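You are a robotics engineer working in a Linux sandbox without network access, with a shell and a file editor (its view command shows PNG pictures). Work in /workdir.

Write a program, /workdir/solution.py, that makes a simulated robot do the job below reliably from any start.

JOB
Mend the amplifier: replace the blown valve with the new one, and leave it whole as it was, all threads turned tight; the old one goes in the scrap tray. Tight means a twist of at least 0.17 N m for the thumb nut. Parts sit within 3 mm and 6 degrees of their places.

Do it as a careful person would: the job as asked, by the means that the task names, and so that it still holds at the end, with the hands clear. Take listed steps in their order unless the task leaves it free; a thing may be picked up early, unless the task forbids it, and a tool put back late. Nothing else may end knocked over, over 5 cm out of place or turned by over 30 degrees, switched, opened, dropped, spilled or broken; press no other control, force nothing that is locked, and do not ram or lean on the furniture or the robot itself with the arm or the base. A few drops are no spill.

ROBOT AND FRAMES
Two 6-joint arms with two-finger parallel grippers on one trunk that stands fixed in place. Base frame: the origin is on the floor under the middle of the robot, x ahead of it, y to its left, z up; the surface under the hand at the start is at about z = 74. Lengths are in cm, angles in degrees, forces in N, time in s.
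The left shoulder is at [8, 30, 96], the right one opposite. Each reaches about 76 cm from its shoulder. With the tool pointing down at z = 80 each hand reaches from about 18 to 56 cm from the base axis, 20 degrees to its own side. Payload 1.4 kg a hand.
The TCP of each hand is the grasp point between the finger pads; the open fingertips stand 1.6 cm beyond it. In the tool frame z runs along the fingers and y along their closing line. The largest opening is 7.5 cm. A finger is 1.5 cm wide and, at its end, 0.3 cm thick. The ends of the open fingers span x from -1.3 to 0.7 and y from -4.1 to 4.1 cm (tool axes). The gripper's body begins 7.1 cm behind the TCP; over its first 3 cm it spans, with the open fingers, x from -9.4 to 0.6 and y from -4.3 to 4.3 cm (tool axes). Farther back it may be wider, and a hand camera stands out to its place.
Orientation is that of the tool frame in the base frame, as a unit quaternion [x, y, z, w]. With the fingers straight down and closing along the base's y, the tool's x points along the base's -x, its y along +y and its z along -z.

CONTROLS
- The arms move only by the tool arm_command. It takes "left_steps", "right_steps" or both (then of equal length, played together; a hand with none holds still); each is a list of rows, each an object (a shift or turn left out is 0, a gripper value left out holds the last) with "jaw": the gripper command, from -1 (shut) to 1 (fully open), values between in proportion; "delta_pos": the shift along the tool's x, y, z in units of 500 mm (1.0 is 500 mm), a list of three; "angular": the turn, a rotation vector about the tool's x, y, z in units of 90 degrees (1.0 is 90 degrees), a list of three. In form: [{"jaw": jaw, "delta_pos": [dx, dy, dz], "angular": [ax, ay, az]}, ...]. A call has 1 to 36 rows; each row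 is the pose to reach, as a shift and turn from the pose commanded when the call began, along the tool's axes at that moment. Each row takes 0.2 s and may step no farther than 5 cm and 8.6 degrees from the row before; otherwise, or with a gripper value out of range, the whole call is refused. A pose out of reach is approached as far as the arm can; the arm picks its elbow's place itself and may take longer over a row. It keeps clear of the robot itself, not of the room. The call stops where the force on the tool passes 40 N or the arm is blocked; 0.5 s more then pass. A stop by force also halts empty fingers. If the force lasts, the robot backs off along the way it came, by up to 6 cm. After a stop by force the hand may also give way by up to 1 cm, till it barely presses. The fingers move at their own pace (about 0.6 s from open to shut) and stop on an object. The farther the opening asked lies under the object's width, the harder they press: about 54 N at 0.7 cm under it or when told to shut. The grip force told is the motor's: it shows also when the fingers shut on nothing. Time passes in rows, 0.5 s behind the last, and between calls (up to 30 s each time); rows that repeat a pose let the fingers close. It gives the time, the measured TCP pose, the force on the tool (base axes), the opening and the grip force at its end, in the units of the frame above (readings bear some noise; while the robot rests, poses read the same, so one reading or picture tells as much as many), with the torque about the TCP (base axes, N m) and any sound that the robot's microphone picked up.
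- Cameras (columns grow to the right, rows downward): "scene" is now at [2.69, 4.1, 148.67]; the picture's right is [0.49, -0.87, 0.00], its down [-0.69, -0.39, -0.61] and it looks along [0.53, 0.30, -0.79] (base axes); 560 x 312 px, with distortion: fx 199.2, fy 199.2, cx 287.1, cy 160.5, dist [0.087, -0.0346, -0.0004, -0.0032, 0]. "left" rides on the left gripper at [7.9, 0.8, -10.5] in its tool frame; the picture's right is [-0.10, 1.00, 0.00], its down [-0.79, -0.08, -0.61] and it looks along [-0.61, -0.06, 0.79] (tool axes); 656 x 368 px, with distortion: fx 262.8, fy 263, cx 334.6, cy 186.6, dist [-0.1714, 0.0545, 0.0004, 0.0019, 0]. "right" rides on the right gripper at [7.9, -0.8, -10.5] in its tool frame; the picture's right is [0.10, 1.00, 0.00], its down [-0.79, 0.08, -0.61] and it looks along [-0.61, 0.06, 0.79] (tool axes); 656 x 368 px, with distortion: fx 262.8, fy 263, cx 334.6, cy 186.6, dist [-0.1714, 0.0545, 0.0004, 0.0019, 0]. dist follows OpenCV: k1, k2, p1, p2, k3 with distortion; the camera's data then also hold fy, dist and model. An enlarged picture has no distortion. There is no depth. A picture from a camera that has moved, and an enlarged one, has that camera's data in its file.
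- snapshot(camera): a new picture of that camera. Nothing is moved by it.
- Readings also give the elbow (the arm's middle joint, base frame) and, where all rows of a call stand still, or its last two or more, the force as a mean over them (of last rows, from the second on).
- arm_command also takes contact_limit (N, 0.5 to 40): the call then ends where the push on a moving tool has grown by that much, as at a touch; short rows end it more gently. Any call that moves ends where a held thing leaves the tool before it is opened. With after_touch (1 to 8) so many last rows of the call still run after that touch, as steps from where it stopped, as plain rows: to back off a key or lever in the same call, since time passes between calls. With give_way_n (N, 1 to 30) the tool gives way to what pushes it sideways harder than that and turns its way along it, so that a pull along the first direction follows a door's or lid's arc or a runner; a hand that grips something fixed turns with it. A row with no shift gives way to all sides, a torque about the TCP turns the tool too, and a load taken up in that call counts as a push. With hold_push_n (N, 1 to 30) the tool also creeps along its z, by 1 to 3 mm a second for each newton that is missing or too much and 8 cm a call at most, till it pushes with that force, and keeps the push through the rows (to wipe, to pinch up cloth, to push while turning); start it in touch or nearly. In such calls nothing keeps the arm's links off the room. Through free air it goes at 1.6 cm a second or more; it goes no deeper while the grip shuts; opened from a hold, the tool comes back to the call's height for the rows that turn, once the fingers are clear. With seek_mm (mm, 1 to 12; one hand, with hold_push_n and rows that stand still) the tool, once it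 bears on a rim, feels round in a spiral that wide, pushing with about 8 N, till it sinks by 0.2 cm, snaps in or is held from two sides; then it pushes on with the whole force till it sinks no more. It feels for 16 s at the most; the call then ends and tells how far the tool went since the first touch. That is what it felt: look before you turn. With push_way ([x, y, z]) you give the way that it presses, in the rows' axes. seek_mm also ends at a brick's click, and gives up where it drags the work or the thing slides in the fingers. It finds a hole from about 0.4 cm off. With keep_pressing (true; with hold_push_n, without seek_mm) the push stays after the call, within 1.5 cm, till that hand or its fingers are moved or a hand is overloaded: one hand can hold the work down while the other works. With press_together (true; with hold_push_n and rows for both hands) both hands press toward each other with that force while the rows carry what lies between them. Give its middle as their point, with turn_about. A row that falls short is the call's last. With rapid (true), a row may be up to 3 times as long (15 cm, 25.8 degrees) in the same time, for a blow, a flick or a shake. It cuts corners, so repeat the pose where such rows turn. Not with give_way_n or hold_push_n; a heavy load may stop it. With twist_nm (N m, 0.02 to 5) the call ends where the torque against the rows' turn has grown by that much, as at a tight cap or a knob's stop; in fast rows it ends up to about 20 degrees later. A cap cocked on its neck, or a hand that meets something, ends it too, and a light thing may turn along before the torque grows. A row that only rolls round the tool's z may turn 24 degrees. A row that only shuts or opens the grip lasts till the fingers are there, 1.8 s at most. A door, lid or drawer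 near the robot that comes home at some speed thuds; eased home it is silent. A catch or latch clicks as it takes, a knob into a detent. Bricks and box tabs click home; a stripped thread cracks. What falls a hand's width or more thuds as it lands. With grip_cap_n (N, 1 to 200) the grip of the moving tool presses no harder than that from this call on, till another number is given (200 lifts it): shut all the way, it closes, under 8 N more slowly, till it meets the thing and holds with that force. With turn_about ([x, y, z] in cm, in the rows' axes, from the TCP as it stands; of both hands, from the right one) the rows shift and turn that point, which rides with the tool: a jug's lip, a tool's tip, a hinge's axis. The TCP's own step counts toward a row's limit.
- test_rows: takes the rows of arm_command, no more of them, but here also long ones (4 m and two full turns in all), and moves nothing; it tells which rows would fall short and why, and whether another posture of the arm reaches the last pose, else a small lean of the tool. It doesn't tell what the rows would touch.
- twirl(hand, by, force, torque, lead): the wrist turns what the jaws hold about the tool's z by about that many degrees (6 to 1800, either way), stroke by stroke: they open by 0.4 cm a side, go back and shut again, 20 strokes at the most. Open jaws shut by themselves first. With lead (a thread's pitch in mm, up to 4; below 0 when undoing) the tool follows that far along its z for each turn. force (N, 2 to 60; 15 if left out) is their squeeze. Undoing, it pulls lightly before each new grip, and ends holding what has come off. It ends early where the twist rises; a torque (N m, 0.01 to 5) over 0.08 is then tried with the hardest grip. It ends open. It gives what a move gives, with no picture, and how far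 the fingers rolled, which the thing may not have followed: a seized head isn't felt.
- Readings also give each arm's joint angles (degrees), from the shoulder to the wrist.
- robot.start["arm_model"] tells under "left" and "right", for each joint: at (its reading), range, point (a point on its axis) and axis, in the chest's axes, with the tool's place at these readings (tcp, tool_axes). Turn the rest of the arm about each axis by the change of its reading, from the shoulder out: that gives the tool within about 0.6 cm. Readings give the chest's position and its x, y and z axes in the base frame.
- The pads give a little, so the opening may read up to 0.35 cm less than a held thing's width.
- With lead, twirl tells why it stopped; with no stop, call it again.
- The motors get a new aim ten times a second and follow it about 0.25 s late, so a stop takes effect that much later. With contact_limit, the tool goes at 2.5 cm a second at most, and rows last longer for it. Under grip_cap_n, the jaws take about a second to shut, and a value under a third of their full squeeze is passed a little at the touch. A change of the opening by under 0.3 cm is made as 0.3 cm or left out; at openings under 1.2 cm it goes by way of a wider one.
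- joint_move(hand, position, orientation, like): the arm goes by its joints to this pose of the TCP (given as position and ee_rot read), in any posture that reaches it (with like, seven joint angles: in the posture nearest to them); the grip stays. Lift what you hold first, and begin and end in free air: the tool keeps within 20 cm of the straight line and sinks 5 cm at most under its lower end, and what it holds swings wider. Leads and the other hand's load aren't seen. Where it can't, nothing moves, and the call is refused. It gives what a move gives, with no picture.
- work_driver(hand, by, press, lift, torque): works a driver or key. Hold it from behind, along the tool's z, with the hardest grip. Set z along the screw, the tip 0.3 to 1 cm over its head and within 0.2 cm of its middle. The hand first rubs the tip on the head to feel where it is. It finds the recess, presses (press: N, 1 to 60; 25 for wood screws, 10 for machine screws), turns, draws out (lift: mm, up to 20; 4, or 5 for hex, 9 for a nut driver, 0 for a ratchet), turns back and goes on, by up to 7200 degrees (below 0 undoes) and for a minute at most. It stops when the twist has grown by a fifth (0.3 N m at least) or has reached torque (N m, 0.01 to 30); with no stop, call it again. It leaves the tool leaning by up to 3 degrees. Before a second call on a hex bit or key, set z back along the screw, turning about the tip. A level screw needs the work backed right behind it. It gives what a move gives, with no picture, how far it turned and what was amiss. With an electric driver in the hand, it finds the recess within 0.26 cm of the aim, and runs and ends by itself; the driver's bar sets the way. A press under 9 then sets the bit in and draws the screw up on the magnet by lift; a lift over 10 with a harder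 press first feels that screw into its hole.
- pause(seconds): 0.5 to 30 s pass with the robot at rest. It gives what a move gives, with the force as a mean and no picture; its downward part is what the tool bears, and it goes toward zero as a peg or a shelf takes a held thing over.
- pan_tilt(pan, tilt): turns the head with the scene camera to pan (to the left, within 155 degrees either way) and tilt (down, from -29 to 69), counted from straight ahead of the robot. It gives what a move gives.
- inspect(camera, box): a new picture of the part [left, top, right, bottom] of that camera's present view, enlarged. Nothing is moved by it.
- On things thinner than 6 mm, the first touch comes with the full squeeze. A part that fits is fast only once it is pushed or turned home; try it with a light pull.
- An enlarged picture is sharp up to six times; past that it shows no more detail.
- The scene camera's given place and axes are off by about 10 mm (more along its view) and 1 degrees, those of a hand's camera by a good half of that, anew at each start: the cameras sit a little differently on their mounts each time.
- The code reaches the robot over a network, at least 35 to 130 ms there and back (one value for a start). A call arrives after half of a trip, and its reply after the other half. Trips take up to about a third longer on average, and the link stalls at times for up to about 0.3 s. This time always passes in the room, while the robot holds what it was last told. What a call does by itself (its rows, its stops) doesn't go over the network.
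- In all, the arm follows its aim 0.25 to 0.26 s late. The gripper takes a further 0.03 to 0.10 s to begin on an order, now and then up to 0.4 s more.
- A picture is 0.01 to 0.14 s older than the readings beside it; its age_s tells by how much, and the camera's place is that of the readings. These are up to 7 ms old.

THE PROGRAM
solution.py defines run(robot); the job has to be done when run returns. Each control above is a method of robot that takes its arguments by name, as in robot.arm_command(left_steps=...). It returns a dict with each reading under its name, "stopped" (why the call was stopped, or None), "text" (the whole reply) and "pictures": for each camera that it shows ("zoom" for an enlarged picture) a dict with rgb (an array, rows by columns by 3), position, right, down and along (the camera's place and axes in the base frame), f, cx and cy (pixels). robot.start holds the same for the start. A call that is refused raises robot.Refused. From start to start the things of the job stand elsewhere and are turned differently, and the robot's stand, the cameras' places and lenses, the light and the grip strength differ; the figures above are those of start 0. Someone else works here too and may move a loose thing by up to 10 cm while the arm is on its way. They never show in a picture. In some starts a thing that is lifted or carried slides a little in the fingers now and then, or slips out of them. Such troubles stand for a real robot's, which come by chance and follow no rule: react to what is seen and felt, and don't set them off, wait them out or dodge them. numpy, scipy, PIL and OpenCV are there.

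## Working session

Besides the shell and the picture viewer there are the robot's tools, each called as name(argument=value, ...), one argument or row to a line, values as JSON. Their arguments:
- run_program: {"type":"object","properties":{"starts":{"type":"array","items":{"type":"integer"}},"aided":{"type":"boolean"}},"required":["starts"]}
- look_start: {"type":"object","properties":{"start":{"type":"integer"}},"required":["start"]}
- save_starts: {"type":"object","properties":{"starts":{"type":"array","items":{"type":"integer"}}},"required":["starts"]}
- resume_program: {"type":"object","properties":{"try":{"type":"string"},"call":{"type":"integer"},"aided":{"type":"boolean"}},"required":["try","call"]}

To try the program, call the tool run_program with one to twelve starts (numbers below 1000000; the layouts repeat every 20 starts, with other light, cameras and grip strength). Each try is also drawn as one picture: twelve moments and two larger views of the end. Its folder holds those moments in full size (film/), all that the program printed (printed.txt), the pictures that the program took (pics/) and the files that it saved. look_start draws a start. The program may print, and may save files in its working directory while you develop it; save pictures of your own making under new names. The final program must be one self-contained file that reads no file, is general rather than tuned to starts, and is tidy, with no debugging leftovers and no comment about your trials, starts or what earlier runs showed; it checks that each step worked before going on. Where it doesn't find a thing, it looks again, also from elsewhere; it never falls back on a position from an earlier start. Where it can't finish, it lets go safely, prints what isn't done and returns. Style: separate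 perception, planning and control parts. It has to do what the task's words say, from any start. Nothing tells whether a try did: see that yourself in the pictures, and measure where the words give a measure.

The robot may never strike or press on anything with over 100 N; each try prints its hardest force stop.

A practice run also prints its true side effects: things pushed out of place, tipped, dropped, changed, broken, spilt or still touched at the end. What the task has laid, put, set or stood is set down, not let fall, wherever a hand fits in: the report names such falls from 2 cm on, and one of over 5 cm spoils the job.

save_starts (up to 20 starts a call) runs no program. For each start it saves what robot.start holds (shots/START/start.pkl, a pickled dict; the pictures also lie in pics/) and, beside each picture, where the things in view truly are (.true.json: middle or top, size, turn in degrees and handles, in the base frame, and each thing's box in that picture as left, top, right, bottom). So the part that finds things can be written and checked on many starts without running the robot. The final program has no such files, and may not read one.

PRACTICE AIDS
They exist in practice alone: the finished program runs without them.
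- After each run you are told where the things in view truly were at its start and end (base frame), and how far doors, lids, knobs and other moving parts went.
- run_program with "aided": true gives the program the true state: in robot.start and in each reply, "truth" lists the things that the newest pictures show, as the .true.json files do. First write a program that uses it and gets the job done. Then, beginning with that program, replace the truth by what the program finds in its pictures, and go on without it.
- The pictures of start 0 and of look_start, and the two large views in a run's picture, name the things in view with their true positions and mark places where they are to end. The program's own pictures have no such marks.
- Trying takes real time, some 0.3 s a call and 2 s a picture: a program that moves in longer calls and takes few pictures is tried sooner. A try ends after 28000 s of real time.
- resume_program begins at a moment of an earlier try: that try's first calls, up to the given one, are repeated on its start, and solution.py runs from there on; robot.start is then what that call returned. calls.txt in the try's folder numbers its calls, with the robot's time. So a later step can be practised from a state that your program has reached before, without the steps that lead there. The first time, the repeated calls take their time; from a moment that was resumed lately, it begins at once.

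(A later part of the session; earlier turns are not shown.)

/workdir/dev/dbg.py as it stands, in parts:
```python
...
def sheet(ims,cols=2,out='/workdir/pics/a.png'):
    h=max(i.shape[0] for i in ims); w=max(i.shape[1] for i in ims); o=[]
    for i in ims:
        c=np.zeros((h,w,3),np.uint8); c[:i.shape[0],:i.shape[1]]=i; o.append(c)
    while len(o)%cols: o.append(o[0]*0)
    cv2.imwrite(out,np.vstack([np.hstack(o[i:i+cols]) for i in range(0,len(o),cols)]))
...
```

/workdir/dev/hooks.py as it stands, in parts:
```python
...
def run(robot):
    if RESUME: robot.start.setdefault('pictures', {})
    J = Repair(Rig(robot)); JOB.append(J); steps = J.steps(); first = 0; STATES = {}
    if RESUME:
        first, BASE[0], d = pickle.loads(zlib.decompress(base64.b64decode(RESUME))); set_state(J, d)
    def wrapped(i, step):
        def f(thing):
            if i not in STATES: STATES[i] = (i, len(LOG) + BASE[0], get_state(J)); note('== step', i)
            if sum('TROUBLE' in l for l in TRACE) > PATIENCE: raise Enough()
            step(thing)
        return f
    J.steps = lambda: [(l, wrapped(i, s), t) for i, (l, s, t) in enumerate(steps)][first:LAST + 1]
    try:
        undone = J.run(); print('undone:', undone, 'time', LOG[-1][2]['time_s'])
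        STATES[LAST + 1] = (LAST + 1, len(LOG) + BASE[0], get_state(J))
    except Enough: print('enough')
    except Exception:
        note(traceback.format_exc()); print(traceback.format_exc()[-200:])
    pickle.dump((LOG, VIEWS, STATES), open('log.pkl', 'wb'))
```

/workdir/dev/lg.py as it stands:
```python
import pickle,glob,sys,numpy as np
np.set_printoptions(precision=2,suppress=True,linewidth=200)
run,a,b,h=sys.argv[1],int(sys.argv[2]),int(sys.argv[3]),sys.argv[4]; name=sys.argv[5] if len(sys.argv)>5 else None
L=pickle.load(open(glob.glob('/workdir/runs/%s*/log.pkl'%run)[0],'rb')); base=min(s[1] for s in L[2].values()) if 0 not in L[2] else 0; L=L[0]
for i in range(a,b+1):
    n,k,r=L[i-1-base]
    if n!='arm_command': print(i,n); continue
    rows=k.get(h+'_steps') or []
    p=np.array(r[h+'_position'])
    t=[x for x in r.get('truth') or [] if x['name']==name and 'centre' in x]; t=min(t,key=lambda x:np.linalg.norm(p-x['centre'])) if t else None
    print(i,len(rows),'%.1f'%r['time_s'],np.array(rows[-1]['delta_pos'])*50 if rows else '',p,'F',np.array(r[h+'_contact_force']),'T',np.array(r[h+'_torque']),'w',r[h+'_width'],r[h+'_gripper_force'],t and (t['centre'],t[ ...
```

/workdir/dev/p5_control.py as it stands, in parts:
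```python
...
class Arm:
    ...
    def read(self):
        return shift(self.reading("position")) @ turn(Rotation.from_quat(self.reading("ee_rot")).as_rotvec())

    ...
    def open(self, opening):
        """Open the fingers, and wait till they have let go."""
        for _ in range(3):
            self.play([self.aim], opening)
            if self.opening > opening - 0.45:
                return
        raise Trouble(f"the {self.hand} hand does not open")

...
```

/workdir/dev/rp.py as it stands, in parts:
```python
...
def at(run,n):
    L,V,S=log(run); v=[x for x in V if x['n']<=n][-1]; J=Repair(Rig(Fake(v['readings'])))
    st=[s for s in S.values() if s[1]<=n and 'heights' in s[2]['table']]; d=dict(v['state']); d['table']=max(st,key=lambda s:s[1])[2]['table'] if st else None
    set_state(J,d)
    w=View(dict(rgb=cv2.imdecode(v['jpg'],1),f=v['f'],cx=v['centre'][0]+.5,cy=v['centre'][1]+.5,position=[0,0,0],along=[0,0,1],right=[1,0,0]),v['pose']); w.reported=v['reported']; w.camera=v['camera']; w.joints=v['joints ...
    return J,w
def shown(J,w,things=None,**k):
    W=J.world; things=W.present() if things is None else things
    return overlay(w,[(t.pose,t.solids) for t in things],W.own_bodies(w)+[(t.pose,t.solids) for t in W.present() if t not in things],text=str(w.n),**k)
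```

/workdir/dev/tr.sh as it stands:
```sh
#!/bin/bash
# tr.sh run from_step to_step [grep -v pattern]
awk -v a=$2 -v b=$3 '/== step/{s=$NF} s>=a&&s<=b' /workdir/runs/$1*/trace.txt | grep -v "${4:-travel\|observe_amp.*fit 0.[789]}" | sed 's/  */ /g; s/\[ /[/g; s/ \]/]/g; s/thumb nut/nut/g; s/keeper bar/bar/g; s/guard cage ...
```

```bash
cd /workdir/dev && sed -i "s/LOG\[-1\]\[2\]\['time_s'\])/J.rig.readings['time_s'])/" hooks.py && W=190 ./tr.sh 023_start6 9 13 | head -120
```

```text
 340 535.3 == step 9
 340 535.3 fit_part(bar)
 340 535.3 bring(bar, ., l13)
 340 535.3 transfer(bar, .) -> l13 cost 2.7 
 340 535.3 grasp(bar, l13, @[32. 10.2 74.])
 342 540.3 fit_resting(view342, bar, @[32. 10.2 74.], 0.60, 4) -> fit 0.99/165 
 342 540.3 sight(bar, left) -> bar at [31.97 10.28 74.4] err [0.17 -0.82 -0.] tilt 0.2/0 
 346 545.2 close 35 width 1.72 grip 30.7
 346 545.2 -> True bar at [31.97 10.28 74.4] err [0.27 -0.82 -0.] tilt 0.2/0 
 346 545.2 lift(left, bar)
 348 547.8 -> bar at [31.81 10.4 78.63] err [0.21 -0.8 0.03] tilt 0.5/0 
 348 547.8 transfer(bar, .) -> l13 cost 4.8 
 348 547.8 mate(left, bar, @[43.1 17. 88.1])
 352 557.0 fit_gripped(view352, bar, 0.25, 2.50) -> fit 0.95/107 
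 352 557.0 sight_load(left, bar) -> bar at [43.25 16.73 93.56] err [0.55 -0.97 -0.04] tilt 0.4/0 
 354 559.9 lower (3.50,4.10) -> [0.08 0.08 3.72] F [0.1 0.1 0.4] [([42.5, 17.9, 92.4], 0)]
 362 570.6 wiggle (2.36,0.30) -> [-0.01 0.01 2.75] F [0.7 -0.5 -0.1] [([42.5, 18.0, 91.4], 0)]
 362 570.6 missed([0. 0.], [-0.01 0.01]) -> None 
 368 576.6 lower (2.20,2.80) -> [0.12 -0.08 2.54] F [-0.4 1. 0.9] [([42.4, 17.9, 91.2], 1)]
 375 587.5 wiggle (0.99,0.30) -> [0.17 -0.1 1.71] F [-2.9 1.3 3.7] [([42.3, 17.9, 90.4], 1)]
 375 587.5 missed([0.12 -0.08], [0.17 -0.1]) -> None 
 380 592.7 missed([0.03 -0.04], [0.14 -0.05]) -> None 
 387 603.8 wiggle (0.83,0.50) -> [-0.07 -0.11 0.85] F [-5.9 0.7 -1.6] [([42.4, 18.1, 89.5], 1)]
 388 605.4 lower (-0.60,0.90) -> [-0.12 -0.14 -0.05] F [0.8 0.1 1.7] [([42.3, 18.1, 88.6], 1)]
 389 610.5 wiggle (-0.60,0.30) -> [-0.04 -0.13 -0.08] F [-0.1 -0.1 1.9] [([42.3, 18.0, 88.6], 1)]
 390 611.3 -> bar at [43.01 17.03 88.48] err [0.61 -0.97 -0.12] tilt 0.0/1 
 393 614.5 release(left, bar, amplifier) -> bar at [43.01 17.03 88.48] err [0.61 -0.97 -0.12] tilt 0.0/0 
 393 614.5 check_seated(left, bar)
 395 614.5 fit_seated(view395, bar) -> fit 0.96/149 
 395 614.5 == step 10
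 395 614.5 fit_part(cage)
 395 614.5 bring(cage, ., l14)
 395 614.5 transfer(cage, .) -> l14 cost -3.1 
 395 614.5 grasp(cage, l14, @[32.9 30.1 74.])
 397 618.3 fit_resting(view397, cage, @[32.9 30.1 74.], 0.60, 4) -> fit 0.81/426 
 397 618.3 sight(cage, left) -> cage at [32.8 30.18 80.27] err [1.1 -0.52 -0.03] tilt 0.3/0 
 403 625.2 close 200 width 4.75 grip 53.8
 403 625.2 -> True cage at [32.8 30.18 80.27] err [1.1 -0.62 -0.03] tilt 0.3/0 
 403 625.2 lift(left, cage)
 406 629.0 -> cage at [32.5 30.29 84.76] err [1.2 -0.51 0.06] tilt 0.2/1 
 406 629.0 transfer(cage, .) -> l14 cost 2.3 
 406 629.0 mate(left, cage, @[43. 17. 79.3])
 409 631.7 fit_gripped(view409, cage, 0.25, 2.50) -> fit 0.84/627 
 409 631.7 sight_load(left, cage) -> cage at [42.01 16.96 98.14] err [0.61 -0.94 -0.06] tilt 2.4/3 
 412 636.2 lower (10.00,10.60) -> [-0.15 -0.85 9.02] F [1.3 -1.1 -1.6] [([41.7, 18.2, 94.6], 3)]
 424 649.0 lower (2.00,2.60) -> [-0.02 0.15 2.38] F [-0.3 0.1 -1.3] [([42.3, 18.1, 88.0], 0)]
 432 657.1 lower (-0.60,0.80) -> [0.01 0.16 0.03] F [0.7 -0.5 2.6] [([42.4, 18.0, 85.7], 0)]
 433 662.2 wiggle (-0.60,0.30) -> [0. 0.26 0.04] F [-0.4 -0.1 0.6] [([42.4, 18.0, 85.7], 0)]
 434 663.2 -> cage at [43.03 17.06 85.59] err [0.63 -0.94 -0.11] tilt 0.0/0 
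 437 666.4 release(left, cage, amplifier) -> cage at [43.03 17.06 85.59] err [0.63 -0.94 -0.11] tilt 0.0/0 
 437 666.4 check_seated(left, cage)
 439 666.4 fit_seated(view439, cage) -> fit 0.78/385 
 439 666.4 == step 11
 439 666.4 fit_nut(nut)
 439 666.4 bring(nut, ., l0)
 439 666.4 transfer(nut, .) -> l2 cost 6.7 
 439 666.4 grasp(nut, l2, @[37. -0.3 74.])
 441 672.5 fit_resting(view441, nut, @[37. -0.3 74.], 0.60, 4) -> fit 0.84/203 
 441 672.5 sight(nut, left) -> nut at [36.81 -0.62 74.66] err [0.11 -1.22 0.06] tilt 0.2/0 
 447 679.2 close 30 width 2.31 grip 26.6
 447 679.2 -> True nut at [36.81 -0.62 74.66] err [0.11 -1.22 -0.04] tilt 0.2/0 
 447 679.2 lift(left, nut)
 449 682.1 -> nut at [36.41 -0.42 78.57] err [0.01 -1.22 0.07] tilt 1.0/1 
 449 682.1 transfer(nut, .) -> l2 cost 3.3 
 449 682.1 strokes(nut, l2) -> (l2,335,530) 
 449 682.1 mate(left, nut, @[41.8 10.4 89.9], 0.60)
 452 685.7 fit_gripped(view452, nut, 0.25, 2.50) -> fit 0.86/208 
 452 685.7 sight_load(left, nut) -> nut at [41.62 10.31 94.38] err [0.62 -0.89 -0.12] tilt 0.9/1 
 455 689.9 lower (1.70,2.30) -> [0.15 -0.04 1.83] F [0.8 0.4 1.2] [([41.2, 11.2, 92.4], 0)]
 462 696.3 lower (0.00,0.95) -> [0. 0.03 0.62] F [2.3 -1.3 3.4] [([41.2, 11.3, 91.2], 0)]
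 463 697.1 -> nut at [41.88 10.33 91.14] err [0.68 -0.97 -0.06] tilt 0.0/0 
 464 699.2 stroke (335,15) off [-0.13 -0.05 0.06] w 2.33 tz 0.12 [(91.2, -86.0, 0)] h 0.57
 468 707.0 stroke (335,15) off [0.2 -0.16 -0.05] w 2.42 tz 0.11 [(91.2, 81.0, 0)] h 0.52
 472 715.5 stroke (335,15) off [0.08 0.01 0.05] w 2.40 tz 0.11 [(91.1, -115.0, 0)] h 0.46
 476 723.4 stroke (335,15) off [0.07 -0.07 0.02] w 2.35 tz 0.14 [(91.1, 54.0, 0)] h 0.41
 479 730.6 stroke (335,15) off [-0.08 0.02 -0.12] w 2.42 tz 0.14 [(91.0, -140.0, 0)] h 0.36
 483 738.9 stroke (335,15) off [-0.03 -0.11 -0.11] w 2.38 tz 0.10 [(90.9, 24.0, 0)] h 0.30
 487 746.7 stroke (335,15) off [0.13 -0.29 -0.07] w 2.40 tz 0.12 [(90.9, -169.0, 0)] h 0.25
 490 753.8 stroke (335,15) off [-0.02 -0.1 0.02] w 2.42 tz 0.14 [(90.8, -6.0, 0)] h 0.19
 494 762.1 stroke (335,15) off [0.05 -0.15 -0.06] w 2.35 tz 0.02 [(90.8, 163.0, 0)] h 0.14
 497 769.8 stroke (335,15) off [0.05 -0.03 -0.05] w 2.42 tz 0.04 [(90.7, -27.0, 0)] h 0.09
 500 777.1 stroke (335,15) off [0.07 0.07 0.01] w 2.42 tz 0.13 [(90.7, 138.0, 0)] h 0.03
 505 786.4 stroke (335,15) off [0.31 -0.02 0.01] w 2.35 tz 0.10 [(90.6, -12.0, 0)] h 0.00
 508 794.1 stroke (335,15) off [-0.02 -0.03 0.07] w 2.27 tz 0.12 [(90.6, -18.0, 0)] h 0.00
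 511 798.4 close 35 width 2.31 grip 32.3
 512 799.6 twist(35) -> 0.26 
 515 802.8 close 54 width 2.33 grip 54.0
 516 804.0 twist(54) -> 0.52 
 519 807.3 close 54 width 2.38 grip 53.9
 520 808.5 twist(54) -> 0.57 
 523 811.8 release(left, nut, amplifier) -> nut at [41.73 10.46 90.54] err [0.53 -0.84 -0.06] tilt 0.0/0 
 523 811.8 == step 12
 523 811.8 fit_nut(nut)
 523 811.8 bring(nut, ., l0)
 523 811.8 transfer(nut, .) -> l0 cost 1.4 
 523 811.8 grasp(nut, l0, @[50. 37.9 74.])
 525 815.9 fit_resting(view525, nut, @[50. 37.9 74.], 0.60, 4) -> fit 0.84/205 
 525 815.9 sight(nut, left) -> nut at [50.01 37.77 74.58] err [1.11 -0.73 -0.02] tilt 0.3/0 
 529 820.9 close 30 width 2.31 grip 26.2
 529 820.9 -> True nut at [50.01 37.77 74.58] err [1.11 -0.73 -0.02] tilt 0.3/0 
 529 820.9 lift(left, nut)
 531 823.7 -> nut at [49.71 37.85 78.41] err [1.11 -0.55 0.01] tilt 1.2/1 
 531 823.7 transfer(nut, .) -> l0 cost 3.3 
 531 823.7 strokes(nut, l0) -> (l0,340,565) 
 531 823.7 mate(left, nut, @[44.3 23.8 89.9], 0.60)
 534 827.1 fit_gripped(view534, nut, 0.25, 2.50) -> fit 0.76/178 
 534 827.1 sight_load(left, nut) -> nut at [44.59 23.83 94.8] err [0.89 -0.97 -0.2] tilt 0.1/0 
 537 831.3 lower (1.70,2.30) -> [-0. -0.12 1.69] F [0.2 0.3 0.4] [([43.3, 24.7, 92.4], 0)]
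 544 837.8 lower (0.00,0.95) -> [-0.13 0.15 0.59] F [1.8 -0.3 -0.1] [([43.5, 24.7, 91.2], 0)]
 545 838.6 -> nut at [44.26 23.7 91.13] err [0.76 -1. -0.07] tilt 0.0/0 
 546 840.7 stroke (340,15) off [0.18 0.17 0.04] w 2.33 tz 0.15 [(91.2, 167.0, 0)] h 0.57
 550 848.7 stroke (340,15) off [0.23 -0.22 -0.06] w 2.40 tz 0.10 [(91.2, -55.0, 0)] h 0.51
 554 856.9 stroke (340,15) off [-0.1 0.02 -0.21] w 2.42 tz 0.12 [(91.1, 81.0, 0)] h 0.44
 558 865.3 stroke (340,15) off [-0.14 0.02 0.04] w 2.42 tz 0.10 [(91.0, -144.0, 0)] h 0.38
 561 872.8 stroke (340,15) off [-0.07 0.04 0.04] w 2.35 tz 0.11 [(91.0, -9.0, 0)] h 0.32
 565 880.9 stroke (340,15) off [-0.05 0.16 0.07] w 2.35 tz 0.11 [(90.9, 132.0, 0)] h 0.26
 569 888.8 stroke (340,15) off [0.09 0. -0.04] w 2.38 tz 0.11 [(90.8, -88.0, 0)] h 0.19
 573 897.3 stroke (340,15) off [-0.14 0.02 -0.11] w 2.42 tz 0.12 [(90.8, 49.0, 0)] h 0.13
 577 905.6 stroke (340,15) off [-0.02 0.02 0.06] w 2.42 tz 0.10 [(90.7, -175.0, 0)] h 0.07
 581 913.9 stroke (340,15) off [0.01 0.03 0.02] w 2.38 tz 0.09 [(90.7, -42.0, 0)] h 0.01
```

```bash
cd /workdir/dev && W=190 ./tr.sh 023_start10 11 11 | head -90
```

```text
 426 635.6 == step 11
 426 635.6 fit_nut(nut)
 426 635.6 bring(nut, ., r0)
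 426 635.6 transfer(nut, .) -> r0 cost 0.4 
 426 635.6 grasp(nut, r0, @[31.9 -38.1 74.])
 428 643.7 fit_resting(view428, nut, @[31.9 -38.1 74.], 0.60, 4) -> fit 0.85/217 
 428 643.7 sight(nut, right) -> nut at [32.06 -38. 74.59] err [-0.24 -0.2 -0.01] tilt 0.1/0 
 434 650.8 close 30 width 2.31 grip 25.7
 434 650.8 -> True nut at [32.06 -38. 74.59] err [-0.14 -0.1 -0.11] tilt 0.1/0 
 434 650.8 lift(right, nut)
 436 653.5 -> nut at [31.73 -37.99 78.92] err [-0.17 -0.19 0.02] tilt 0.9/1 
 436 653.5 transfer(nut, .) -> r0 cost 3.2 
 436 653.5 strokes(nut, r0) -> (r0,40,265) 
 436 653.5 mate(right, nut, @[39.2 -29. 90.], 0.60)
 439 656.6 fit_gripped(view439, nut, 0.25, 2.50) -> fit 0.80/200 
 439 656.6 sight_load(right, nut) -> nut at [38.86 -29.34 94.56] err [-0.24 -0.04 -0.04] tilt 0.5/1 
 442 660.7 lower (1.70,2.30) -> [0.06 0.04 1.93] F [0.1 -0.4 1.] [([39.4, -29.2, 92.6], 0)]
 449 667.1 lower (0.00,0.95) -> [-0.02 -0.02 0.57] F [1.4 -0.4 2.1] [([39.5, -29.0, 91.2], 0)]
 450 668.4 -> nut at [39.26 -28.96 91.21] err [-0.24 0.04 0.01] tilt 0.0/0 
 451 670.6 stroke (40,15) off [0.11 -0.01 0.03] w 2.33 tz 0.12 [(91.2, 146.0, 0)] h 0.57
 456 679.6 stroke (40,15) off [0.16 0.01 -0.02] w 2.35 tz 0.11 [(91.2, -72.0, 0)] h 0.51
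 460 688.1 stroke (40,15) off [-0.14 -0. -0.06] w 2.35 tz 0.11 [(91.1, 70.0, 0)] h 0.44
 464 696.6 stroke (40,15) off [0.11 0. 0.17] w 2.40 tz 0.08 [(91.0, -152.0, 0)] h 0.38
 467 704.3 stroke (40,15) off [-0.02 -0.08 0.02] w 2.43 tz 0.11 [(91.0, -15.0, 0)] h 0.32
 470 711.8 stroke (40,15) off [0.06 -0.11 0.09] w 2.41 tz 0.13 [(90.9, 121.0, 0)] h 0.26
 474 720.0 stroke (40,15) off [0.28 -0.02 0.09] w 2.36 tz 0.07 [(90.8, -105.0, 0)] h 0.19
 478 728.4 stroke (40,15) off [-0.02 0.06 -0.01] w 2.36 tz 0.09 [(90.8, 36.0, 0)] h 0.13
 481 735.8 stroke (40,15) off [0.03 -0.07 -0.06] w 2.36 tz 0.09 [(90.7, 180.0, 0)] h 0.07
 484 743.4 stroke (40,15) off [-0.05 -0.04 -0.08] w 2.36 tz 0.11 [(90.7, -35.0, 0)] h 0.01
 487 750.6 stroke (40,15) off [0.07 0.01 -0.01] w 2.43 tz 0.23 [(90.6, -127.0, 0)] h 0.00
 490 755.2 close 35 width 2.31 grip 30.2
 491 756.5 twist(35) -> 0.23 
 494 759.8 close 54 width 2.35 grip 53.2
 495 761.0 twist(54) -> 0.41 
 498 764.4 close 54 width 2.38 grip 53.2
 499 765.6 twist(54) -> 0.17 
 503 773.0 stroke (40,15) off [0.49 -0.36 0.09] w 2.41 tz 0.14 [(90.6, -149.0, 0)] h 0.00
 506 777.5 close 35 width 2.40 grip 30.4
 507 779.2 twist(35) -> 0.07 
 511 786.9 stroke (40,15) off [0.07 0.05 0.] w 2.41 tz 0.12 [(90.6, -151.0, 0)] h 0.00
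 514 791.4 close 35 width 2.38 grip 31.0
 515 793.2 twist(35) -> 0.17 
 518 796.5 close 54 width 2.36 grip 53.1
 519 797.8 twist(54) -> 0.11 
 523 805.4 stroke (40,15) off [0.07 -0.05 0.02] w 2.43 tz 0.14 [(90.6, -154.0, 0)] h 0.00
 526 809.7 close 35 width 2.36 grip 31.1
 527 811.1 twist(35) -> 0.07 
 531 818.7 stroke (40,15) off [-0.01 0.06 -0.04] w 2.41 tz 0.06 [(90.6, -154.0, 0)] h 0.00
 534 823.1 close 35 width 2.36 grip 30.9
 535 824.3 twist(35) -> 0.16 
 538 827.6 close 54 width 2.36 grip 53.6
 539 828.9 twist(54) -> 0.13 
 543 836.6 stroke (40,15) off [0.04 -0.09 -0.] w 2.45 tz 0.20 [(90.6, -161.0, 0)] h 0.00
 546 840.9 close 35 width 2.31 grip 31.6
 547 842.6 twist(35) -> 0.06 
 552 851.0 stroke (40,15) off [0.45 -0.47 0.08] w 2.47 tz 0.18 [(90.6, -162.0, 0)] h 0.00
 555 855.4 close 35 width 2.33 grip 31.2
 556 856.6 twist(35) -> 0.26 
 559 860.0 close 54 width 2.35 grip 53.0
 560 861.3 twist(54) -> 0.49 
 563 864.6 close 54 width 2.36 grip 53.1
 564 865.9 twist(54) -> 0.19 
 568 873.4 stroke (40,15) off [0.03 0.06 -0.] w 2.40 tz 0.08 [(90.6, 176.0, 0)] h 0.00
 571 878.0 close 35 width 2.40 grip 31.1
 572 879.7 twist(35) -> 0.31 
 575 883.0 close 54 width 2.36 grip 52.5
 576 884.2 twist(54) -> 0.21 
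 579 887.5 close 54 width 2.36 grip 53.1
 580 888.8 twist(54) -> 0.06 
 583 895.4 stroke (40,15) off [-0.08 0.03 -0.03] w 2.45 tz 0.16 [(90.6, 165.0, 0)] h 0.00
 586 899.8 close 35 width 2.35 grip 30.2
 587 901.0 twist(35) -> 0.12 
 590 907.7 stroke (40,15) off [-0.02 -0.02 0.01] w 2.45 tz 0.18 [(90.6, 164.0, 0)] h 0.00
 593 912.3 close 35 width 2.35 grip 30.9
 594 913.5 twist(35) -> 0.00 
 597 920.2 stroke (40,15) off [-0.02 0.03 -0.01] w 2.45 tz 0.17 [(90.6, 164.0, 0)] h 0.00
 600 924.7 close 35 width 2.35 grip 31.7
 601 926.0 twist(35) -> 0.05 
 605 933.5 stroke (40,15) off [0.36 -0.05 0.07] w 2.45 tz 0.17 [(90.6, 164.0, 0)] h 0.00
 608 938.2 close 35 width 2.35 grip 30.4
 609 939.4 twist(35) -> 0.23 
 612 942.7 close 54 width 2.31 grip 52.9
 613 943.9 twist(54) -> 0.10 
 613 943.9 !! TROUBLE the nut does not get tight
 613 943.9 recover(nut)
 613 943.9 back_off()
 618 950.5 survey((amplifier))
 622 951.7 fit_nut(nut)
 622 951.7 strokes(nut, None) -> (r0,40,265) 
 622 951.7 grasp(nut, r0, @[39.2 -29. 90.])
```

```bash
cd /workdir/dev && python3 lg.py 023_start10 487 541 right "thumb nut" | cut -c1-200; python3 lg.py 023_start6 508 520 left "thumb nut" | cut -c1-200
```

```text
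487 12 750.6 [-0.18 -0.71  0.27] [ 39.9  -29.22  91.66] F [4.6 0.2 3.1] T [-0.07 -0.11  0.23] w 2.43 13.6 ([39.5, -29.0, 90.6], -127.0, 0)  
488 1 751.7 [0. 0. 0.] [ 40.18 -29.24  91.67] F [-0.5 -0.3  2.3] T [-0.04  0.02  0.05] w 3.62 0.1 ([39.5, -29.0, 90.6], -126.0, 0)  
489 7 753.8 [-0.2  -0.69 -0.23] [ 39.32 -29.15  91.68] F [ 7.6 -0.5  2.6] T [-0.06  0.14 -0.03] w 3.62 0.0 ([39.5, -29.0, 90.6], -126.0, 0)  
490 1 755.2 [0. 0. 0.] [ 39.31 -28.98  91.65] F [-0.7 -0.3 -0.9] T [0.07 0.03 0.01] w 2.31 30.2 ([39.5, -29.0, 90.6], -126.0, 0)  
491 3 756.5 [-0.16  0.08  0.03] [ 39.48 -29.    91.66] F [-1.2 -1.5 -0.1] T [ 0.14 -0.07  0.2 ] w 2.38 33.7 ([39.5, -29.0, 90.6], -137.0, 0)  
492 1 757.5 [0. 0. 0.] [ 39.5  -28.95  91.69] F [ 0.4 -0.6 -0.1] T [0.02 0.03 0.03] w 3.67 0.0 ([39.5, -29.0, 90.6], -138.0, 0)  
493 3 758.8 [ 0.1  -0.13 -0.02] [ 39.46 -29.    91.7 ] F [ 8.4 -0.3  2.5] T [0.09 0.1  0.08] w 3.67 0.0 ([39.5, -29.0, 90.6], -138.0, 0)  
494 1 759.8 [0. 0. 0.] [ 39.44 -28.94  91.66] F [1.9 0.1 1.5] T [-0.06  0.08 -0.02] w 2.35 53.2 ([39.5, -29.0, 90.6], -138.0, 0)  
495 3 761.0 [-0.15  0.08  0.02] [ 39.6  -29.02  91.66] F [ 0.8 -1.   0.8] T [ 0.07 -0.02  0.49] w 2.3 52.7 ([39.5, -29.0, 90.6], -146.0, 0)  
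496 1 762.1 [-0.  0.  0.] [ 39.62 -28.88  91.67] F [ 1.7 -0.2  1.5] T [-0.03  0.03  0.05] w 3.69 0.1 ([39.5, -29.0, 90.6], -146.0, 0)  
497 3 763.3 [ 0.1  -0.13 -0.02] [ 39.52 -29.01  91.65] F [ 0.9 -1.9  2.8] T [0.07 0.05 0.09] w 3.69 0.0 ([39.5, -29.0, 90.6], -146.0, 0)  
498 1 764.4 [0. 0. 0.] [ 39.47 -28.96  91.67] F [-1.1 -0.1 -0.5] T [ 0.05 -0.01  0.02] w 2.38 53.2 ([39.5, -29.0, 90.6], -146.0, 0)  
499 3 765.6 [-0.15  0.08  0.02] [ 39.63 -28.98  91.64] F [-7.7 -0.5 -0.8] T [ 0.26 -0.09  0.26] w 2.28 53.2 ([39.5, -29.0, 90.6], -148.0, 0)  
500 1 766.6 [ 0. -0.  0.] [ 39.65 -28.96  91.68] F [-1.6 -0.9 -0.2] T [-0.03 -0.05  0.08] w 3.67 0.0 ([39.5, -29.0, 90.6], -149.0, 0)  
501 6 768.5 [-0.16 -0.69  0.02] [ 39.5  -29.72  91.64] F [-8.4  0.3 -2.8] T [ 0.08 -0.09 -0.08] w 3.67 0.2 ([39.5, -29.0, 90.6], -149.0, 0)  
502 inspect
503 12 773.0 [-0.59 -0.4   0.42] [ 39.87 -28.95  91.64] F [-4.3  0.2  0.2] T [-0.09 -0.08  0.14] w 2.41 12.2 ([39.5, -29.0, 90.6], -149.0, 0)  
504 1 774.0 [-0.  0.  0.] [ 39.95 -28.85  91.64] F [0.4 0.1 2.5] T [0.   0.05 0.08] w 3.69 0.1 ([39.5, -29.0, 90.6], -149.0, 0)  
505 7 776.0 [-0.31 -0.55 -0.21] [ 39.16 -28.92  91.66] F [ 1.6 -0.3  2. ] T [-0.02  0.07  0.12] w 3.69 0.1 ([39.5, -29.0, 90.6], -149.0, 0)  
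506 1 777.5 [0. 0. 0.] [ 39.14 -28.96  91.65] F [ 0.8 -1.   2. ] T [ 0.1   0.23 -0.04] w 2.4 30.4 ([39.5, -29.0, 90.6], -149.0, 0)  
507 3 779.2 [-0.27  0.02  0.04] [ 39.55 -28.94  91.67] F [ 0.3 -1.4  0.3] T [0.2  0.06 0.19] w 2.3 30.9 ([39.5, -29.0, 90.6], -151.0, 0)  
508 1 780.3 [0. 0. 0.] [ 39.53 -29.    91.67] F [ 0.4 -0.7  1.4] T [-0.08 -0.04  0.05] w 3.71 0.1 ([39.5, -29.0, 90.6], -151.0, 0)  
509 6 782.2 [-0.19 -0.7   0.02] [ 39.37 -29.31  91.65] F [ 5.9 -1.2  1.9] T [0.13 0.13 0.01] w 3.71 0.0 ([39.5, -29.0, 90.6], -151.0, 0)  
510 1 783.0 [0.2  0.13 0.01] [ 39.4  -29.52  91.61] F [1.4 1.4 2.4] T [0.   0.02 0.  ] w 3.71 0.1 ([39.5, -29.0, 90.6], -151.0, 0)  
511 12 786.9 [-0.18 -0.72  0.27] [ 39.86 -29.38  91.66] F [ 6.6 -0.4  3.4] T [-0.07  0.14  0.12] w 2.41 11.2 ([39.5, -29.0, 90.6], -151.0, 0)  
512 1 787.9 [0. 0. 0.] [ 40.16 -29.52  91.68] F [0.9 0.8 1.7] T [-0.06  0.04  0.03] w 3.69 0.0 ([39.5, -29.0, 90.6], -151.0, 0)  
513 7 790.0 [-0.21 -0.68 -0.23] [ 39.49 -29.08  91.68] F [-0.9 -1.  -0.2] T [ 0.03 -0.07  0.08] w 3.69 0.1 ([39.5, -29.0, 90.6], -151.0, 0)  
514 1 791.4 [0. 0. 0.] [ 39.43 -29.    91.65] F [-4.3  0.2  0.6] T [ 0.   -0.03 -0.09] w 2.38 31.0 ([39.5, -29.0, 90.6], -151.0, 0)  
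515 3 793.2 [-0.16  0.07  0.02] [ 39.58 -29.04  91.68] F [ 0.4 -0.1 -0.2] T [0.11 0.02 0.25] w 2.3 31.3 ([39.5, -29.0, 90.6], -151.0, 0)  
516 1 794.2 [-0.  0.  0.] [ 39.59 -29.    91.68] F [-0.1  0.9  0.2] T [ 0.01 -0.07  0.06] w 3.71 0.1 ([39.5, -29.0, 90.6], -151.0, 0)  
517 3 795.5 [ 0.09 -0.13 -0.02] [ 39.47 -29.24  91.67] F [-7.   0.  -1.1] T [-0.02 -0.08  0.08] w 3.71 0.1 ([39.5, -29.0, 90.6], -151.0, 0)  
518 1 796.5 [0. 0. 0.] [ 39.4  -29.03  91.65] F [ 0.6 -0.1  0.6] T [ 0.16 -0.06  0.01] w 2.36 53.1 ([39.5, -29.0, 90.6], -151.0, 0)  
519 3 797.8 [-0.15  0.08  0.02] [ 39.51 -29.    91.65] F [-4.5  1.  -0.9] T [-0.2  -0.11  0.19] w 2.3 52.8 ([39.5, -29.0, 90.6], -153.0, 0)  
520 1 798.8 [0. 0. 0.] [ 39.47 -29.2   91.68] F [-0.3 -1.   1.3] T [-0.01 -0.05  0.11] w 3.69 0.0 ([39.5, -29.0, 90.6], -153.0, 0)  
521 6 800.6 [-0.17 -0.7   0.02] [ 39.48 -29.72  91.67] F [4.5 1.8 0.8] T [ 0.1  -0.04 -0.07] w 3.69 0.0 ([39.5, -29.0, 90.6], -153.0, 0)  
522 1 801.5 [-0.14  0.03  0.06] [ 39.45 -29.63  91.65] F [ 0.8 -0.2  0.8] T [ 0.05 -0.05  0.  ] w 3.69 0.1 ([39.5, -29.0, 90.6], -153.0, 0)  
523 12 805.4 [-0.19 -0.7   0.28] [ 39.88 -28.94  91.64] F [-2.3  0.   0.6] T [ 0.07 -0.07  0.14] w 2.43 12.4 ([39.5, -29.0, 90.6], -154.0, 0)  
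524 1 806.4 [0. 0. 0.] [ 40.3  -29.12  91.66] F [ 0.  -0.2  0.9] T [ 0.03 -0.02  0.04] w 3.6 0.0 ([39.5, -29.0, 90.6], -154.0, 0)  
525 7 808.5 [-0.21 -0.68 -0.23] [ 39.3  -29.23  91.69] F [ 5.5 -0.8  2.3] T [-0.07  0.09  0.02] w 3.6 0.1 ([39.5, -29.0, 90.6], -154.0, 0)  
526 1 809.7 [0. 0. 0.] [ 39.25 -28.96  91.67] F [0.7 0.3 1.7] T [0.15 0.08 0.04] w 2.36 31.1 ([39.5, -29.0, 90.6], -154.0, 0)  
527 3 811.1 [-0.15  0.08  0.03] [ 39.52 -29.    91.69] F [-0.1  0.2  1.3] T [-0.03 -0.09  0.09] w 2.31 28.3 ([39.5, -29.0, 90.6], -154.0, 0)  
528 1 812.1 [0. 0. 0.] [ 39.53 -28.96  91.68] F [0.9 0.3 1.2] T [0.01 0.01 0.05] w 3.6 0.1 ([39.5, -29.0, 90.6], -154.0, 0)  
529 6 814.0 [-0.17 -0.69  0.02] [ 39.39 -29.36  91.66] F [6.2 0.3 2.3] T [ 0.07 -0.08 -0.08] w 3.62 0.2 ([39.5, -29.0, 90.6], -154.0, 0)  
530 1 814.8 [ 0.19  0.08 -0.01] [ 39.39 -29.52  91.6 ] F [-2.   0.5  0.8] T [ 0.02 -0.05  0.  ] w 3.6 0.1 ([39.5, -29.0, 90.6], -153.0, 0)  
531 12 818.7 [-0.2  -0.69  0.28] [ 39.82 -29.53  91.63] F [ 6.8 -0.2  4.9] T [-0.11  0.09  0.06] w 2.41 13.3 ([39.5, -29.0, 90.6], -154.0, 0)  
532 1 819.8 [-0. -0.  0.] [ 40.11 -29.53  91.66] F [-0.1 -1.   1.5] T [-0.02  0.03  0.03] w 3.71 0.0 ([39.5, -29.0, 90.6], -154.0, 0)  
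533 7 821.8 [-0.21 -0.67 -0.23] [ 39.4  -29.33  91.69] F [3.5 0.4 0.5] T [ 0.06 -0.07  0.1 ] w 3.71 0.1 ([39.5, -29.0, 90.6], -154.0, 0)  
534 1 823.1 [0. 0. 0.] [ 39.23 -29.12  91.65] F [-6.8  0.4  0. ] T [ 0.06 -0.04  0.13] w 2.36 30.9 ([39.5, -29.0, 90.6], -154.0, 0)  
535 3 824.3 [-0.14  0.08  0.03] [ 39.56 -28.94  91.68] F [ 8.2 -0.6  1. ] T [0.05 0.04 0.26] w 2.31 28.1 ([39.5, -29.0, 90.6], -154.0, 0)  
536 1 825.4 [0. 0. 0.] [ 39.48 -28.99  91.66] F [-1.4  0.7 -0.1] T [ 0.08 -0.09  0.1 ] w 3.6 0.0 ([39.5, -29.0, 90.6], -154.0, 0)  
537 3 826.6 [ 0.09 -0.13 -0.02] [ 38.94 -29.36  91.63] F [-7.2 -0.9 -0.7] T [ 0.   -0.05  0.05] w 3.6 0.1 ([39.5, -29.0, 90.6], -154.0, 0)  
538 1 827.6 [-0.  0.  0.] [ 38.89 -29.16  91.64] F [-0.2  0.3  1.1] T [ 0.02  0.01 -0.02] w 2.36 53.6 ([39.5, -29.0, 90.6], -154.0, 0)  
539 3 828.9 [-0.14  0.08  0.03] [ 39.   -28.99  91.62] F [-0.2  0.5  1.1] T [ 0.18 -0.09  0.18] w 2.36 53.1 ([39.5, -29.0, 90.6], -161.0, 0)  
540 1 829.9 [0. 0. 0.] [ 39.02 -29.03  91.63] F [-0.4 -0.2  0.7] T [0.03 0.05 0.05] w 3.67 0.0 ([39.5, -29.0, 90.6], -161.0, 0)  
541 6 831.8 [-0.17 -0.68  0.02] [ 39.28 -29.42  91.65] F [ 3.3 -0.3 -0.1] T [ 0.11 -0.05 -0.05] w 3.67 0.2 ([39.5, -29.0, 90.6], -161.0, 0)  
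508 11 794.1 [-0.5  -0.58  0.38] [41.13 10.93 91.66] F [-3.3 -0.9  0.3] T [-0.04 -0.1   0.12] w 2.27 13.5 ([41.2, 11.3, 90.6], -18.0, 0)  
509 1 795.1 [0. 0. 0.] [41.31 11.1  91.64] F [-2.9  0.2  0.6] T [-0.09  0.1   0.07] w 3.65 0.0 ([41.2, 11.3, 90.6], -18.0, 0)  
510 6 796.9 [-0.18 -0.73  0.2 ] [41.45 11.81 91.29] F [ 4.5 -3.2  0.9] T [ 0.03 -0.15  0.13] w 3.65 0.1 ([41.2, 11.3, 90.6], -18.0, 0)  
511 1 798.4 [0. 0. 0.] [41.46 11.95 91.29] F [ 2.3 -2.1  1.1] T [ 0.18  0.07 -0.01] w 2.31 32.3 ([41.2, 11.3, 90.6], -17.0, 0)  
512 3 799.6 [-0.16  0.11  0.06] [41.65 11.8  91.28] F [-1.3  0.4 -1.2] T [-0.01 -0.04  0.39] w 2.38 35.8 ([41.2, 11.3, 90.6], -24.0, 0)  
513 1 800.6 [0. 0. 0.] [41.66 11.85 91.29] F [ 0.7 -0.4  0.4] T [ 0.01 -0.08  0.11] w 3.67 0.0 ([41.2, 11.3, 90.6], -24.0, 0)  
514 3 801.8 [ 0.06 -0.15 -0.01] [41.4  11.84 91.29] F [ 0.4 -0.3  1.3] T [-0.01 -0.05  0.11] w 3.67 0.1 ([41.2, 11.3, 90.6], -24.0, 0)  
515 1 802.8 [0. 0. 0.] [41.45 11.96 91.34] F [ 1.2 -1.9  1.3] T [0.07 0.01 0.05] w 2.33 54.0 ([41.2, 11.3, 90.6], -24.0, 0)  
516 3 804.0 [-0.12  0.11  0.03] [41.5  11.94 91.32] F [-0.5 -1.4  0.6] T [0.01 0.11 0.63] w 2.31 54.3 ([41.2, 11.3, 90.6], -32.0, 0)  
517 1 805.1 [0. 0. 0.] [41.51 12.07 91.29] F [-1.4  0.2 -0.1] T [ 0.09 -0.04  0.15] w 3.7 0.3 ([41.2, 11.3, 90.6], -32.0, 0)  
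518 3 806.3 [ 0.06 -0.15 -0.01] [41.29 12.01 91.3 ] F [ 2.9 -1.   1.1] T [0.08 0.06 0.08] w 3.7 0.1 ([41.2, 11.3, 90.6], -32.0, 0)  
519 1 807.3 [ 0. -0.  0.] [41.29 12.02 91.31] F [-0.5 -0.1  0.7] T [0.16 0.03 0.02] w 2.38 53.9 ([41.2, 11.3, 90.6], -32.0, 0)  
520 3 808.5 [-0.12  0.11  0.03] [41.56 11.94 91.27] F [-3.2 -2.  -0.8] T [ 0.23 -0.33  0.65] w 2.31 54.4 ([41.2, 11.3, 90.6], -33.0, 0)  
```

```bash
cd /workdir/dev && for s in 6 3 7; do echo "--- $s"; W=175 ./tr.sh 023_start$s 1 2 "travel\|observe_amp\|fit_" | grep -B7 -A16 "TROUBLE" | head -34; done
```

```text
--- 6
 147 267.8 stroke (545,30) off [0.06 0.07 -0.09] w 2.35 tz -0.05 [(91.6, 42.0, 1)] h 0.60
 150 271.8 comes_off() -> True 
 150 271.8 transfer(nut, .) -> l0 cost 0.4 
 150 271.8 bring(nut, .)
 150 271.8 transfer(nut, .) -> l0 cost 0.4 
 151 274.5 !! stopped: stopped in row 6 (left hand): the held thing left the tool; the commanded pose is now the measured one
 151 274.5 heard thud
 151 274.5 !! TROUBLE the left arm was stopped (stopped in row 6 (left hand): the held thing left the tool; the commanded pose is now the measured one)
 151 274.5 recover(nut)
 151 274.5 back_off()
 159 283.6 survey((amplifier,nut))
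 164 285.0 find_in(view162, nut) -> nut at [37.01 -0.26 74.64] err [0.31 -0.86 0.04] tilt 0.0/0 cpu 4.2
 164 285.0 take_off(nut)
--- 3
 149 257.5 stroke (505,30) off [0.01 -0.06 0.15] w 2.33 tz -0.11 [(91.6, 31.0, 1)] h 0.60
 152 261.4 comes_off() -> True 
 152 261.4 transfer(nut, .) -> l0 cost 0.4 
 152 261.4 bring(nut, .)
 152 261.4 transfer(nut, .) -> l0 cost 0.4 
 153 263.8 !! stopped: stopped in row 5 (left hand): the held thing left the tool; the commanded pose is now the measured one
 153 263.8 heard thud
 153 263.8 !! TROUBLE the left arm was stopped (stopped in row 5 (left hand): the held thing left the tool; the commanded pose is now the measured one)
 153 263.8 recover(nut)
 153 263.8 back_off()
 161 271.1 survey((amplifier,nut))
 167 272.2 find_in(view164, nut) -> nut at [76.75 18.9 74.64] err [19.45 0.1 -0.56] tilt 0.0/90 cpu 4.5
 167 272.2 take_off(nut)
--- 7
 123 209.9 stroke (480,30) off [0.26 -0.12 0.4] w 2.37 tz -0.14 [(90.8, 28.0, 0)] h 0.13
 126 216.5 stroke (480,30) off [-0.02 -0.06 0.01] w 2.40 tz -0.08 [(90.8, 161.0, 0)] h 0.17
 130 224.1 stroke (480,30) off [0.19 -0.08 -0.05] w 2.30 tz -0.05 [(90.8, -69.0, 0)] h 0.21
 135 231.1 stroke (480,30) off [0.3 0.06 0.36] w 2.34 tz -0.06 [(90.9, 69.0, 0)] h 0.24
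 139 238.9 stroke (480,30) off [0.31 -0.04 0.33] w 2.40 tz -0.12 [(90.9, -156.0, 0)] h 0.28
 143 245.5 stroke (480,30) off [0.31 0.05 0.32] w 2.37 tz -0.08 [(91.0, -23.0, 0)] h 0.32
 147 251.9 stroke (480,30) off [0.3 -0.04 0.16] w 2.30 tz -0.11 [(91.0, 110.0, 0)] h 0.36
 151 259.0 !! TROUBLE the fingers lost the nut
 151 259.0 recover(nut)
 151 259.0 back_off()
 156 267.9 survey((amplifier))
 160 269.0 take_off(nut)
 160 269.0 unscrew(nut)
 160 269.0 strokes(nut, None) -> (l4,350,475) 
 160 269.0 grasp(nut, l4, @[50.8 5. 90.3])
 169 283.0 close 30 width 2.30 grip 27.5
 169 283.0 -> True nut at [50.82 4.95 90.92] err [0.82 -0.25 -0.08] tilt 0.0/0 
 170 284.7 stroke (475,200) off [0.01 0.16 -0.17] w 2.30 tz -0.13 [(91.0, 177.0, 0)] h 0.41
 175 291.7 stroke (475,200) off [0.08 -0.01 0.27] w 2.37 tz -0.09 [(91.1, -58.0, 0)] h 0.45
 179 299.1 stroke (475,30) off [0.17 -0.07 0.43] w 2.30 tz -0.07 [(91.1, 67.0, 0)] h 0.48
 183 305.7 stroke (475,30) off [0.22 -0.04 -0.] w 2.40 tz -0.09 [(91.1, -169.0, 0)] h 0.52
 187 312.8 stroke (475,30) off [0.02 -0.02 0.16] w 2.30 tz -0.01 [(91.2, -42.0, 0)] h 0.55
 191 319.6 stroke (475,30) off [0.19 -0.12 0.14] w 2.40 tz -0.12 [(91.2, 81.0, 0)] h 0.58
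 193 322.5 comes_off() -> False 
```

```bash
cd /workdir/dev && python3 lg.py 023_start6 146 153 left "thumb nut" | cut -c1-200; python3 lg.py 023_start3 148 155 left "thumb nut" | cut -c1-200; python3 lg.py 023_start7 143 152 left "thumb nut" | cut -c1-200; W=175 ./tr.sh 023_start3 2 2 "observe_amp" | tail -18;  W=175 ./tr.sh 023_start3 11 11 "observe_amp" | head -20
```

```text
146 10 264.1 [-0.36 -0.6   0.3 ] [41.81 11.77 91.89] F [ 5.6 -3.4  1.5] T [0.14 0.02 0.08] w 3.67 0.1 ([41.2, 11.3, 91.2], -179.0, 0)  
147 12 267.8 [-0.83 -0.2  -0.63] [41.01 11.37 92.48] F [ 0.6  0.3 -1.4] T [-0.03 -0.14 -0.05] w 2.35 26.2 ([41.3, 11.3, 91.6], 42.0, 1)  
148 4 269.2 [-0.23  0.08 -1.28] [41.12 11.39 93.55] F [-1.4  1.  -1.8] T [ 0.02 -0.08  0.  ] w 2.35 26.7 ([41.3, 11.2, 92.7], 42.0, 1)  
149 5 270.8 [-0.63 -0.06 -0.06] [41.25 11.94 94.03] F [ 9.5 -4.1  2.3] T [0.08 0.12 0.1 ] w 2.35 26.0 ([41.3, 11.3, 93.1], -67.0, 1)  
150 2 271.8 [-0.28 -0.02 -2.29] [41.31 11.92 96.47] F [-8.7  3.6 -4.6] T [ 0.   -0.19  0.09] w 2.35 26.5 ([41.3, 11.2, 95.7], -67.0, 1)  
151 9 274.5 [  3.69 -17.79  15.81] [34.36  0.34 88.81] F [-0.2 -0.2  0.3] T [ 0.   -0.03  0.03] w 0.0 18.4 ([36.7, 0.6, 74.6], -39.0, 0) stopped in row 6 (left hand): the held thing left the tool; the
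152 1 275.3 [-0. -0.  0.] [34.37  0.35 88.79] F [ 0.6 -0.1  0.4] T [-0.02 -0.03  0.  ] w 0.0 18.0 ([36.7, 0.6, 74.6], -39.0, 0)  
153 1 276.3 [0. 0. 0.] [34.35  0.33 88.8 ] F [-0.3 -0.7  0. ] T [-0.03  0.03  0.  ] w 3.5 0.1 ([36.7, 0.6, 74.6], -39.0, 0)  
148 1 253.8 [ 0.03 -0.08  0.15] [40.09  4.91 92.28] F [-1.8  0.4 -0.1] T [-0.01 -0.01 -0.01] w 3.63 0.1 ([39.6, 4.0, 91.2], 174.0, 0)  
149 11 257.5 [-0.7   0.16 -0.69] [39.64  4.41 92.69] F [-9.3  7.4 -3.2] T [-0.02 -0.09 -0.11] w 2.33 26.2 ([39.6, 4.0, 91.6], 31.0, 1)  
150 4 258.9 [-0.15 -0.13 -1.29] [39.92  4.26 94.23] F [ 5.2 -3.5  1.1] T [ 0.06 -0.01 -0.05] w 2.33 26.4 ([39.8, 3.8, 93.1], 31.0, 1)  
151 5 260.5 [-0.47  0.47 -0.08] [39.67  4.95 94.27] F [11.1 -8.   3.4] T [0.17 0.06 0.11] w 2.33 26.6 ([39.7, 4.0, 93.0], -74.0, 1)  
152 2 261.4 [-0.25 -0.07 -2.28] [39.62  5.06 96.75] F [-8.4  6.6 -5.5] T [-0.01 -0.11  0.09] w 2.33 26.8 ([39.6, 4.0, 95.5], -74.0, 1)  
153 19 263.8 [30.19 19.37 12.39] [ 46.28  21.16 102.31] F [-1.3  0.2 -0.3] T [-0.01 -0.01 -0.04] w 0.0 14.9 ([57.3, 18.8, 75.2], -175.0, 90) stopped in row 5 (left hand): the held thing left the tool;
154 1 264.6 [ 0. -0. -0.] [ 46.28  21.16 102.32] F [0.  0.1 0. ] T [-0.01 -0.01 -0.03] w 0.0 15.7 ([57.3, 18.8, 75.2], -175.0, 90)  
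155 1 265.7 [0. 0. 0.] [ 46.26  21.17 102.35] F [-1.2  0.1 -0.5] T [-0.02 -0.03  0.  ] w 3.51 0.1 ([57.3, 18.8, 75.2], -175.0, 90)  
143 8 245.5 [-0.64 -0.34  0.53] [49.97  5.51 91.97] F [-7.4  7.7 -1.2] T [ 0.08  0.08 -0.08] w 2.37 28.4 ([50.0, 5.2, 91.0], -23.0, 0)  
144 1 246.5 [0. 0. 0.] [50.05  5.37 92.11] F [-3.5  3.5 -0.1] T [-0.07  0.05 -0.06] w 3.68 0.0 ([50.0, 5.2, 91.0], -23.0, 0)  
145 6 248.4 [-0.73  0.35  0.39] [50.15  5.96 91.42] F [-1.8  0.3 -3. ] T [ 0.06 -0.11  0.07] w 3.68 0.2 ([50.0, 5.2, 91.0], -24.0, 0)  
146 1 249.2 [-0.28  0.1  -0.3 ] [50.56  5.84 92.  ] F [ 3.1 -1.5  0.2] T [0.01 0.03 0.03] w 3.68 0.0 ([50.0, 5.2, 91.0], -24.0, 0)  
147 8 251.9 [-0.68 -0.36  0.51] [50.01  5.48 91.96] F [-8.4  7.3  0.4] T [ 0.16  0.23 -0.11] w 2.3 29.2 ([50.0, 5.2, 91.0], 110.0, 0)  
148 1 252.9 [0. 0. 0.] [50.2   5.33 92.  ] F [ 3.1 -3.1  0.2] T [ 0.04  0.1  -0.07] w 3.71 0.0 ([50.0, 5.2, 91.0], 110.0, 0)  
149 6 254.9 [-0.74  0.35  0.44] [50.47  5.88 92.74] F [12.3 -3.1  3.1] T [ 0.09  0.   -0.01] w 3.71 0.0 ([50.0, 5.2, 91.0], 109.0, 0)  
150 1 255.7 [ 0.42 -0.17  0.64] [50.97  5.52 93.27] F [13.5 -4.   7.7] T [ 0.04  0.1  -0.05] w 3.68 0.1 ([50.0, 5.2, 91.0], 110.0, 0)  
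151 8 259.0 [-0.65 -0.32  0.51] [49.96  5.4  92.73] F [-10.2   9.5  -1.7] T [-0.11 -0.01 -0.08] w 0.0 38.3 ([50.0, 5.2, 91.0], 113.0, 0)  
152 3 260.2 [-0.57  0.4  -0.91] [49.96  5.44 92.89] F [ 0.5 -0.4 -0.9] T [-0.03 -0.07 -0.04] w 0.0 38.9 ([50.0, 5.2, 91.0], 113.0, 0)  
 141 242.3 stroke (505,30) off [0.11 -0.17 0.22] w 2.33 tz -0.08 [(91.2, -41.0, 0)] h 0.51
 145 249.6 stroke (505,30) off [0.16 -0.06 0.17] w 2.33 tz -0.14 [(91.2, 174.0, 0)] h 0.57
 149 257.5 stroke (505,30) off [0.01 -0.06 0.15] w 2.33 tz -0.11 [(91.6, 31.0, 1)] h 0.60
 152 261.4 comes_off() -> True 
 152 261.4 transfer(nut, .) -> l0 cost 0.4 
 152 261.4 bring(nut, .)
 152 261.4 transfer(nut, .) -> l0 cost 0.4 
 153 263.8 !! stopped: stopped in row 5 (left hand): the held thing left the tool; the commanded pose is now the measured one
 153 263.8 heard thud
 153 263.8 !! TROUBLE the left arm was stopped (stopped in row 5 (left hand): the held thing left the tool; the commanded pose is now the measured one)
 153 263.8 recover(nut)
 153 263.8 back_off()
 157 269.2 travel(left, @[23.2 54.6 102.]) -> None 
 161 271.1 survey((amplifier,nut))
 166 272.2 fit_resting(view166, nut, @[33.7 53.7 74.], 0.80, 8) -> fit 0.00/0 
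 167 272.2 fit_resting(view167, nut, @[76.7 18.9 74.], 0.80, 8) -> fit 0.72/42 
 167 272.2 find_in(view164, nut) -> nut at [76.75 18.9 74.64] err [19.45 0.1 -0.56] tilt 0.0/90 cpu 4.5
 167 272.2 take_off(nut)
 431 604.5 == step 11
 431 604.5 fit_nut(nut)
 431 604.5 bring(nut, ., l0)
 431 604.5 transfer(nut, .) -> None 
 431 604.5 !! TROUBLE found no way to move the nut
 431 604.5 recover(nut)
 431 604.5 back_off()
 433 609.4 travel(left, @[23.2 54.6 102.]) -> None 
 434 610.1 survey((amplifier))
 438 611.2 fit_nut(nut)
 438 611.2 bring(nut, ., l0)
 438 611.2 transfer(nut, .) -> None 
 438 611.2 !! TROUBLE found no way to move the nut
 438 611.2 recover(nut)
 438 611.2 back_off()
 440 614.0 survey((amplifier))
 444 615.0 fit_nut(nut)
 444 615.0 bring(nut, ., l0)
 444 615.0 transfer(nut, .) -> None 
 444 615.0 !! TROUBLE found no way to move the nut
```

```bash
cd /workdir/dev && cat > t.py <<'EOF'
exec(open('rp.py').read())
ims=[]
for n in (164,165,166,167):
    J,w=at('023_start3',n); print(w.n,w.camera,w.rgb.shape); ims.append(cv2.resize(shown(J,w,[]),None,fx=.7,fy=.7,interpolation=cv2.INTER_AREA))
sheet(ims,2)
EOF
OMP_NUM_THREADS=1 python3 t.py
```

```text
164 scene (312, 560, 3)
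165 scene (312, 560, 3)
166 scene (312, 560, 3)
167 scene (312, 560, 3)
```

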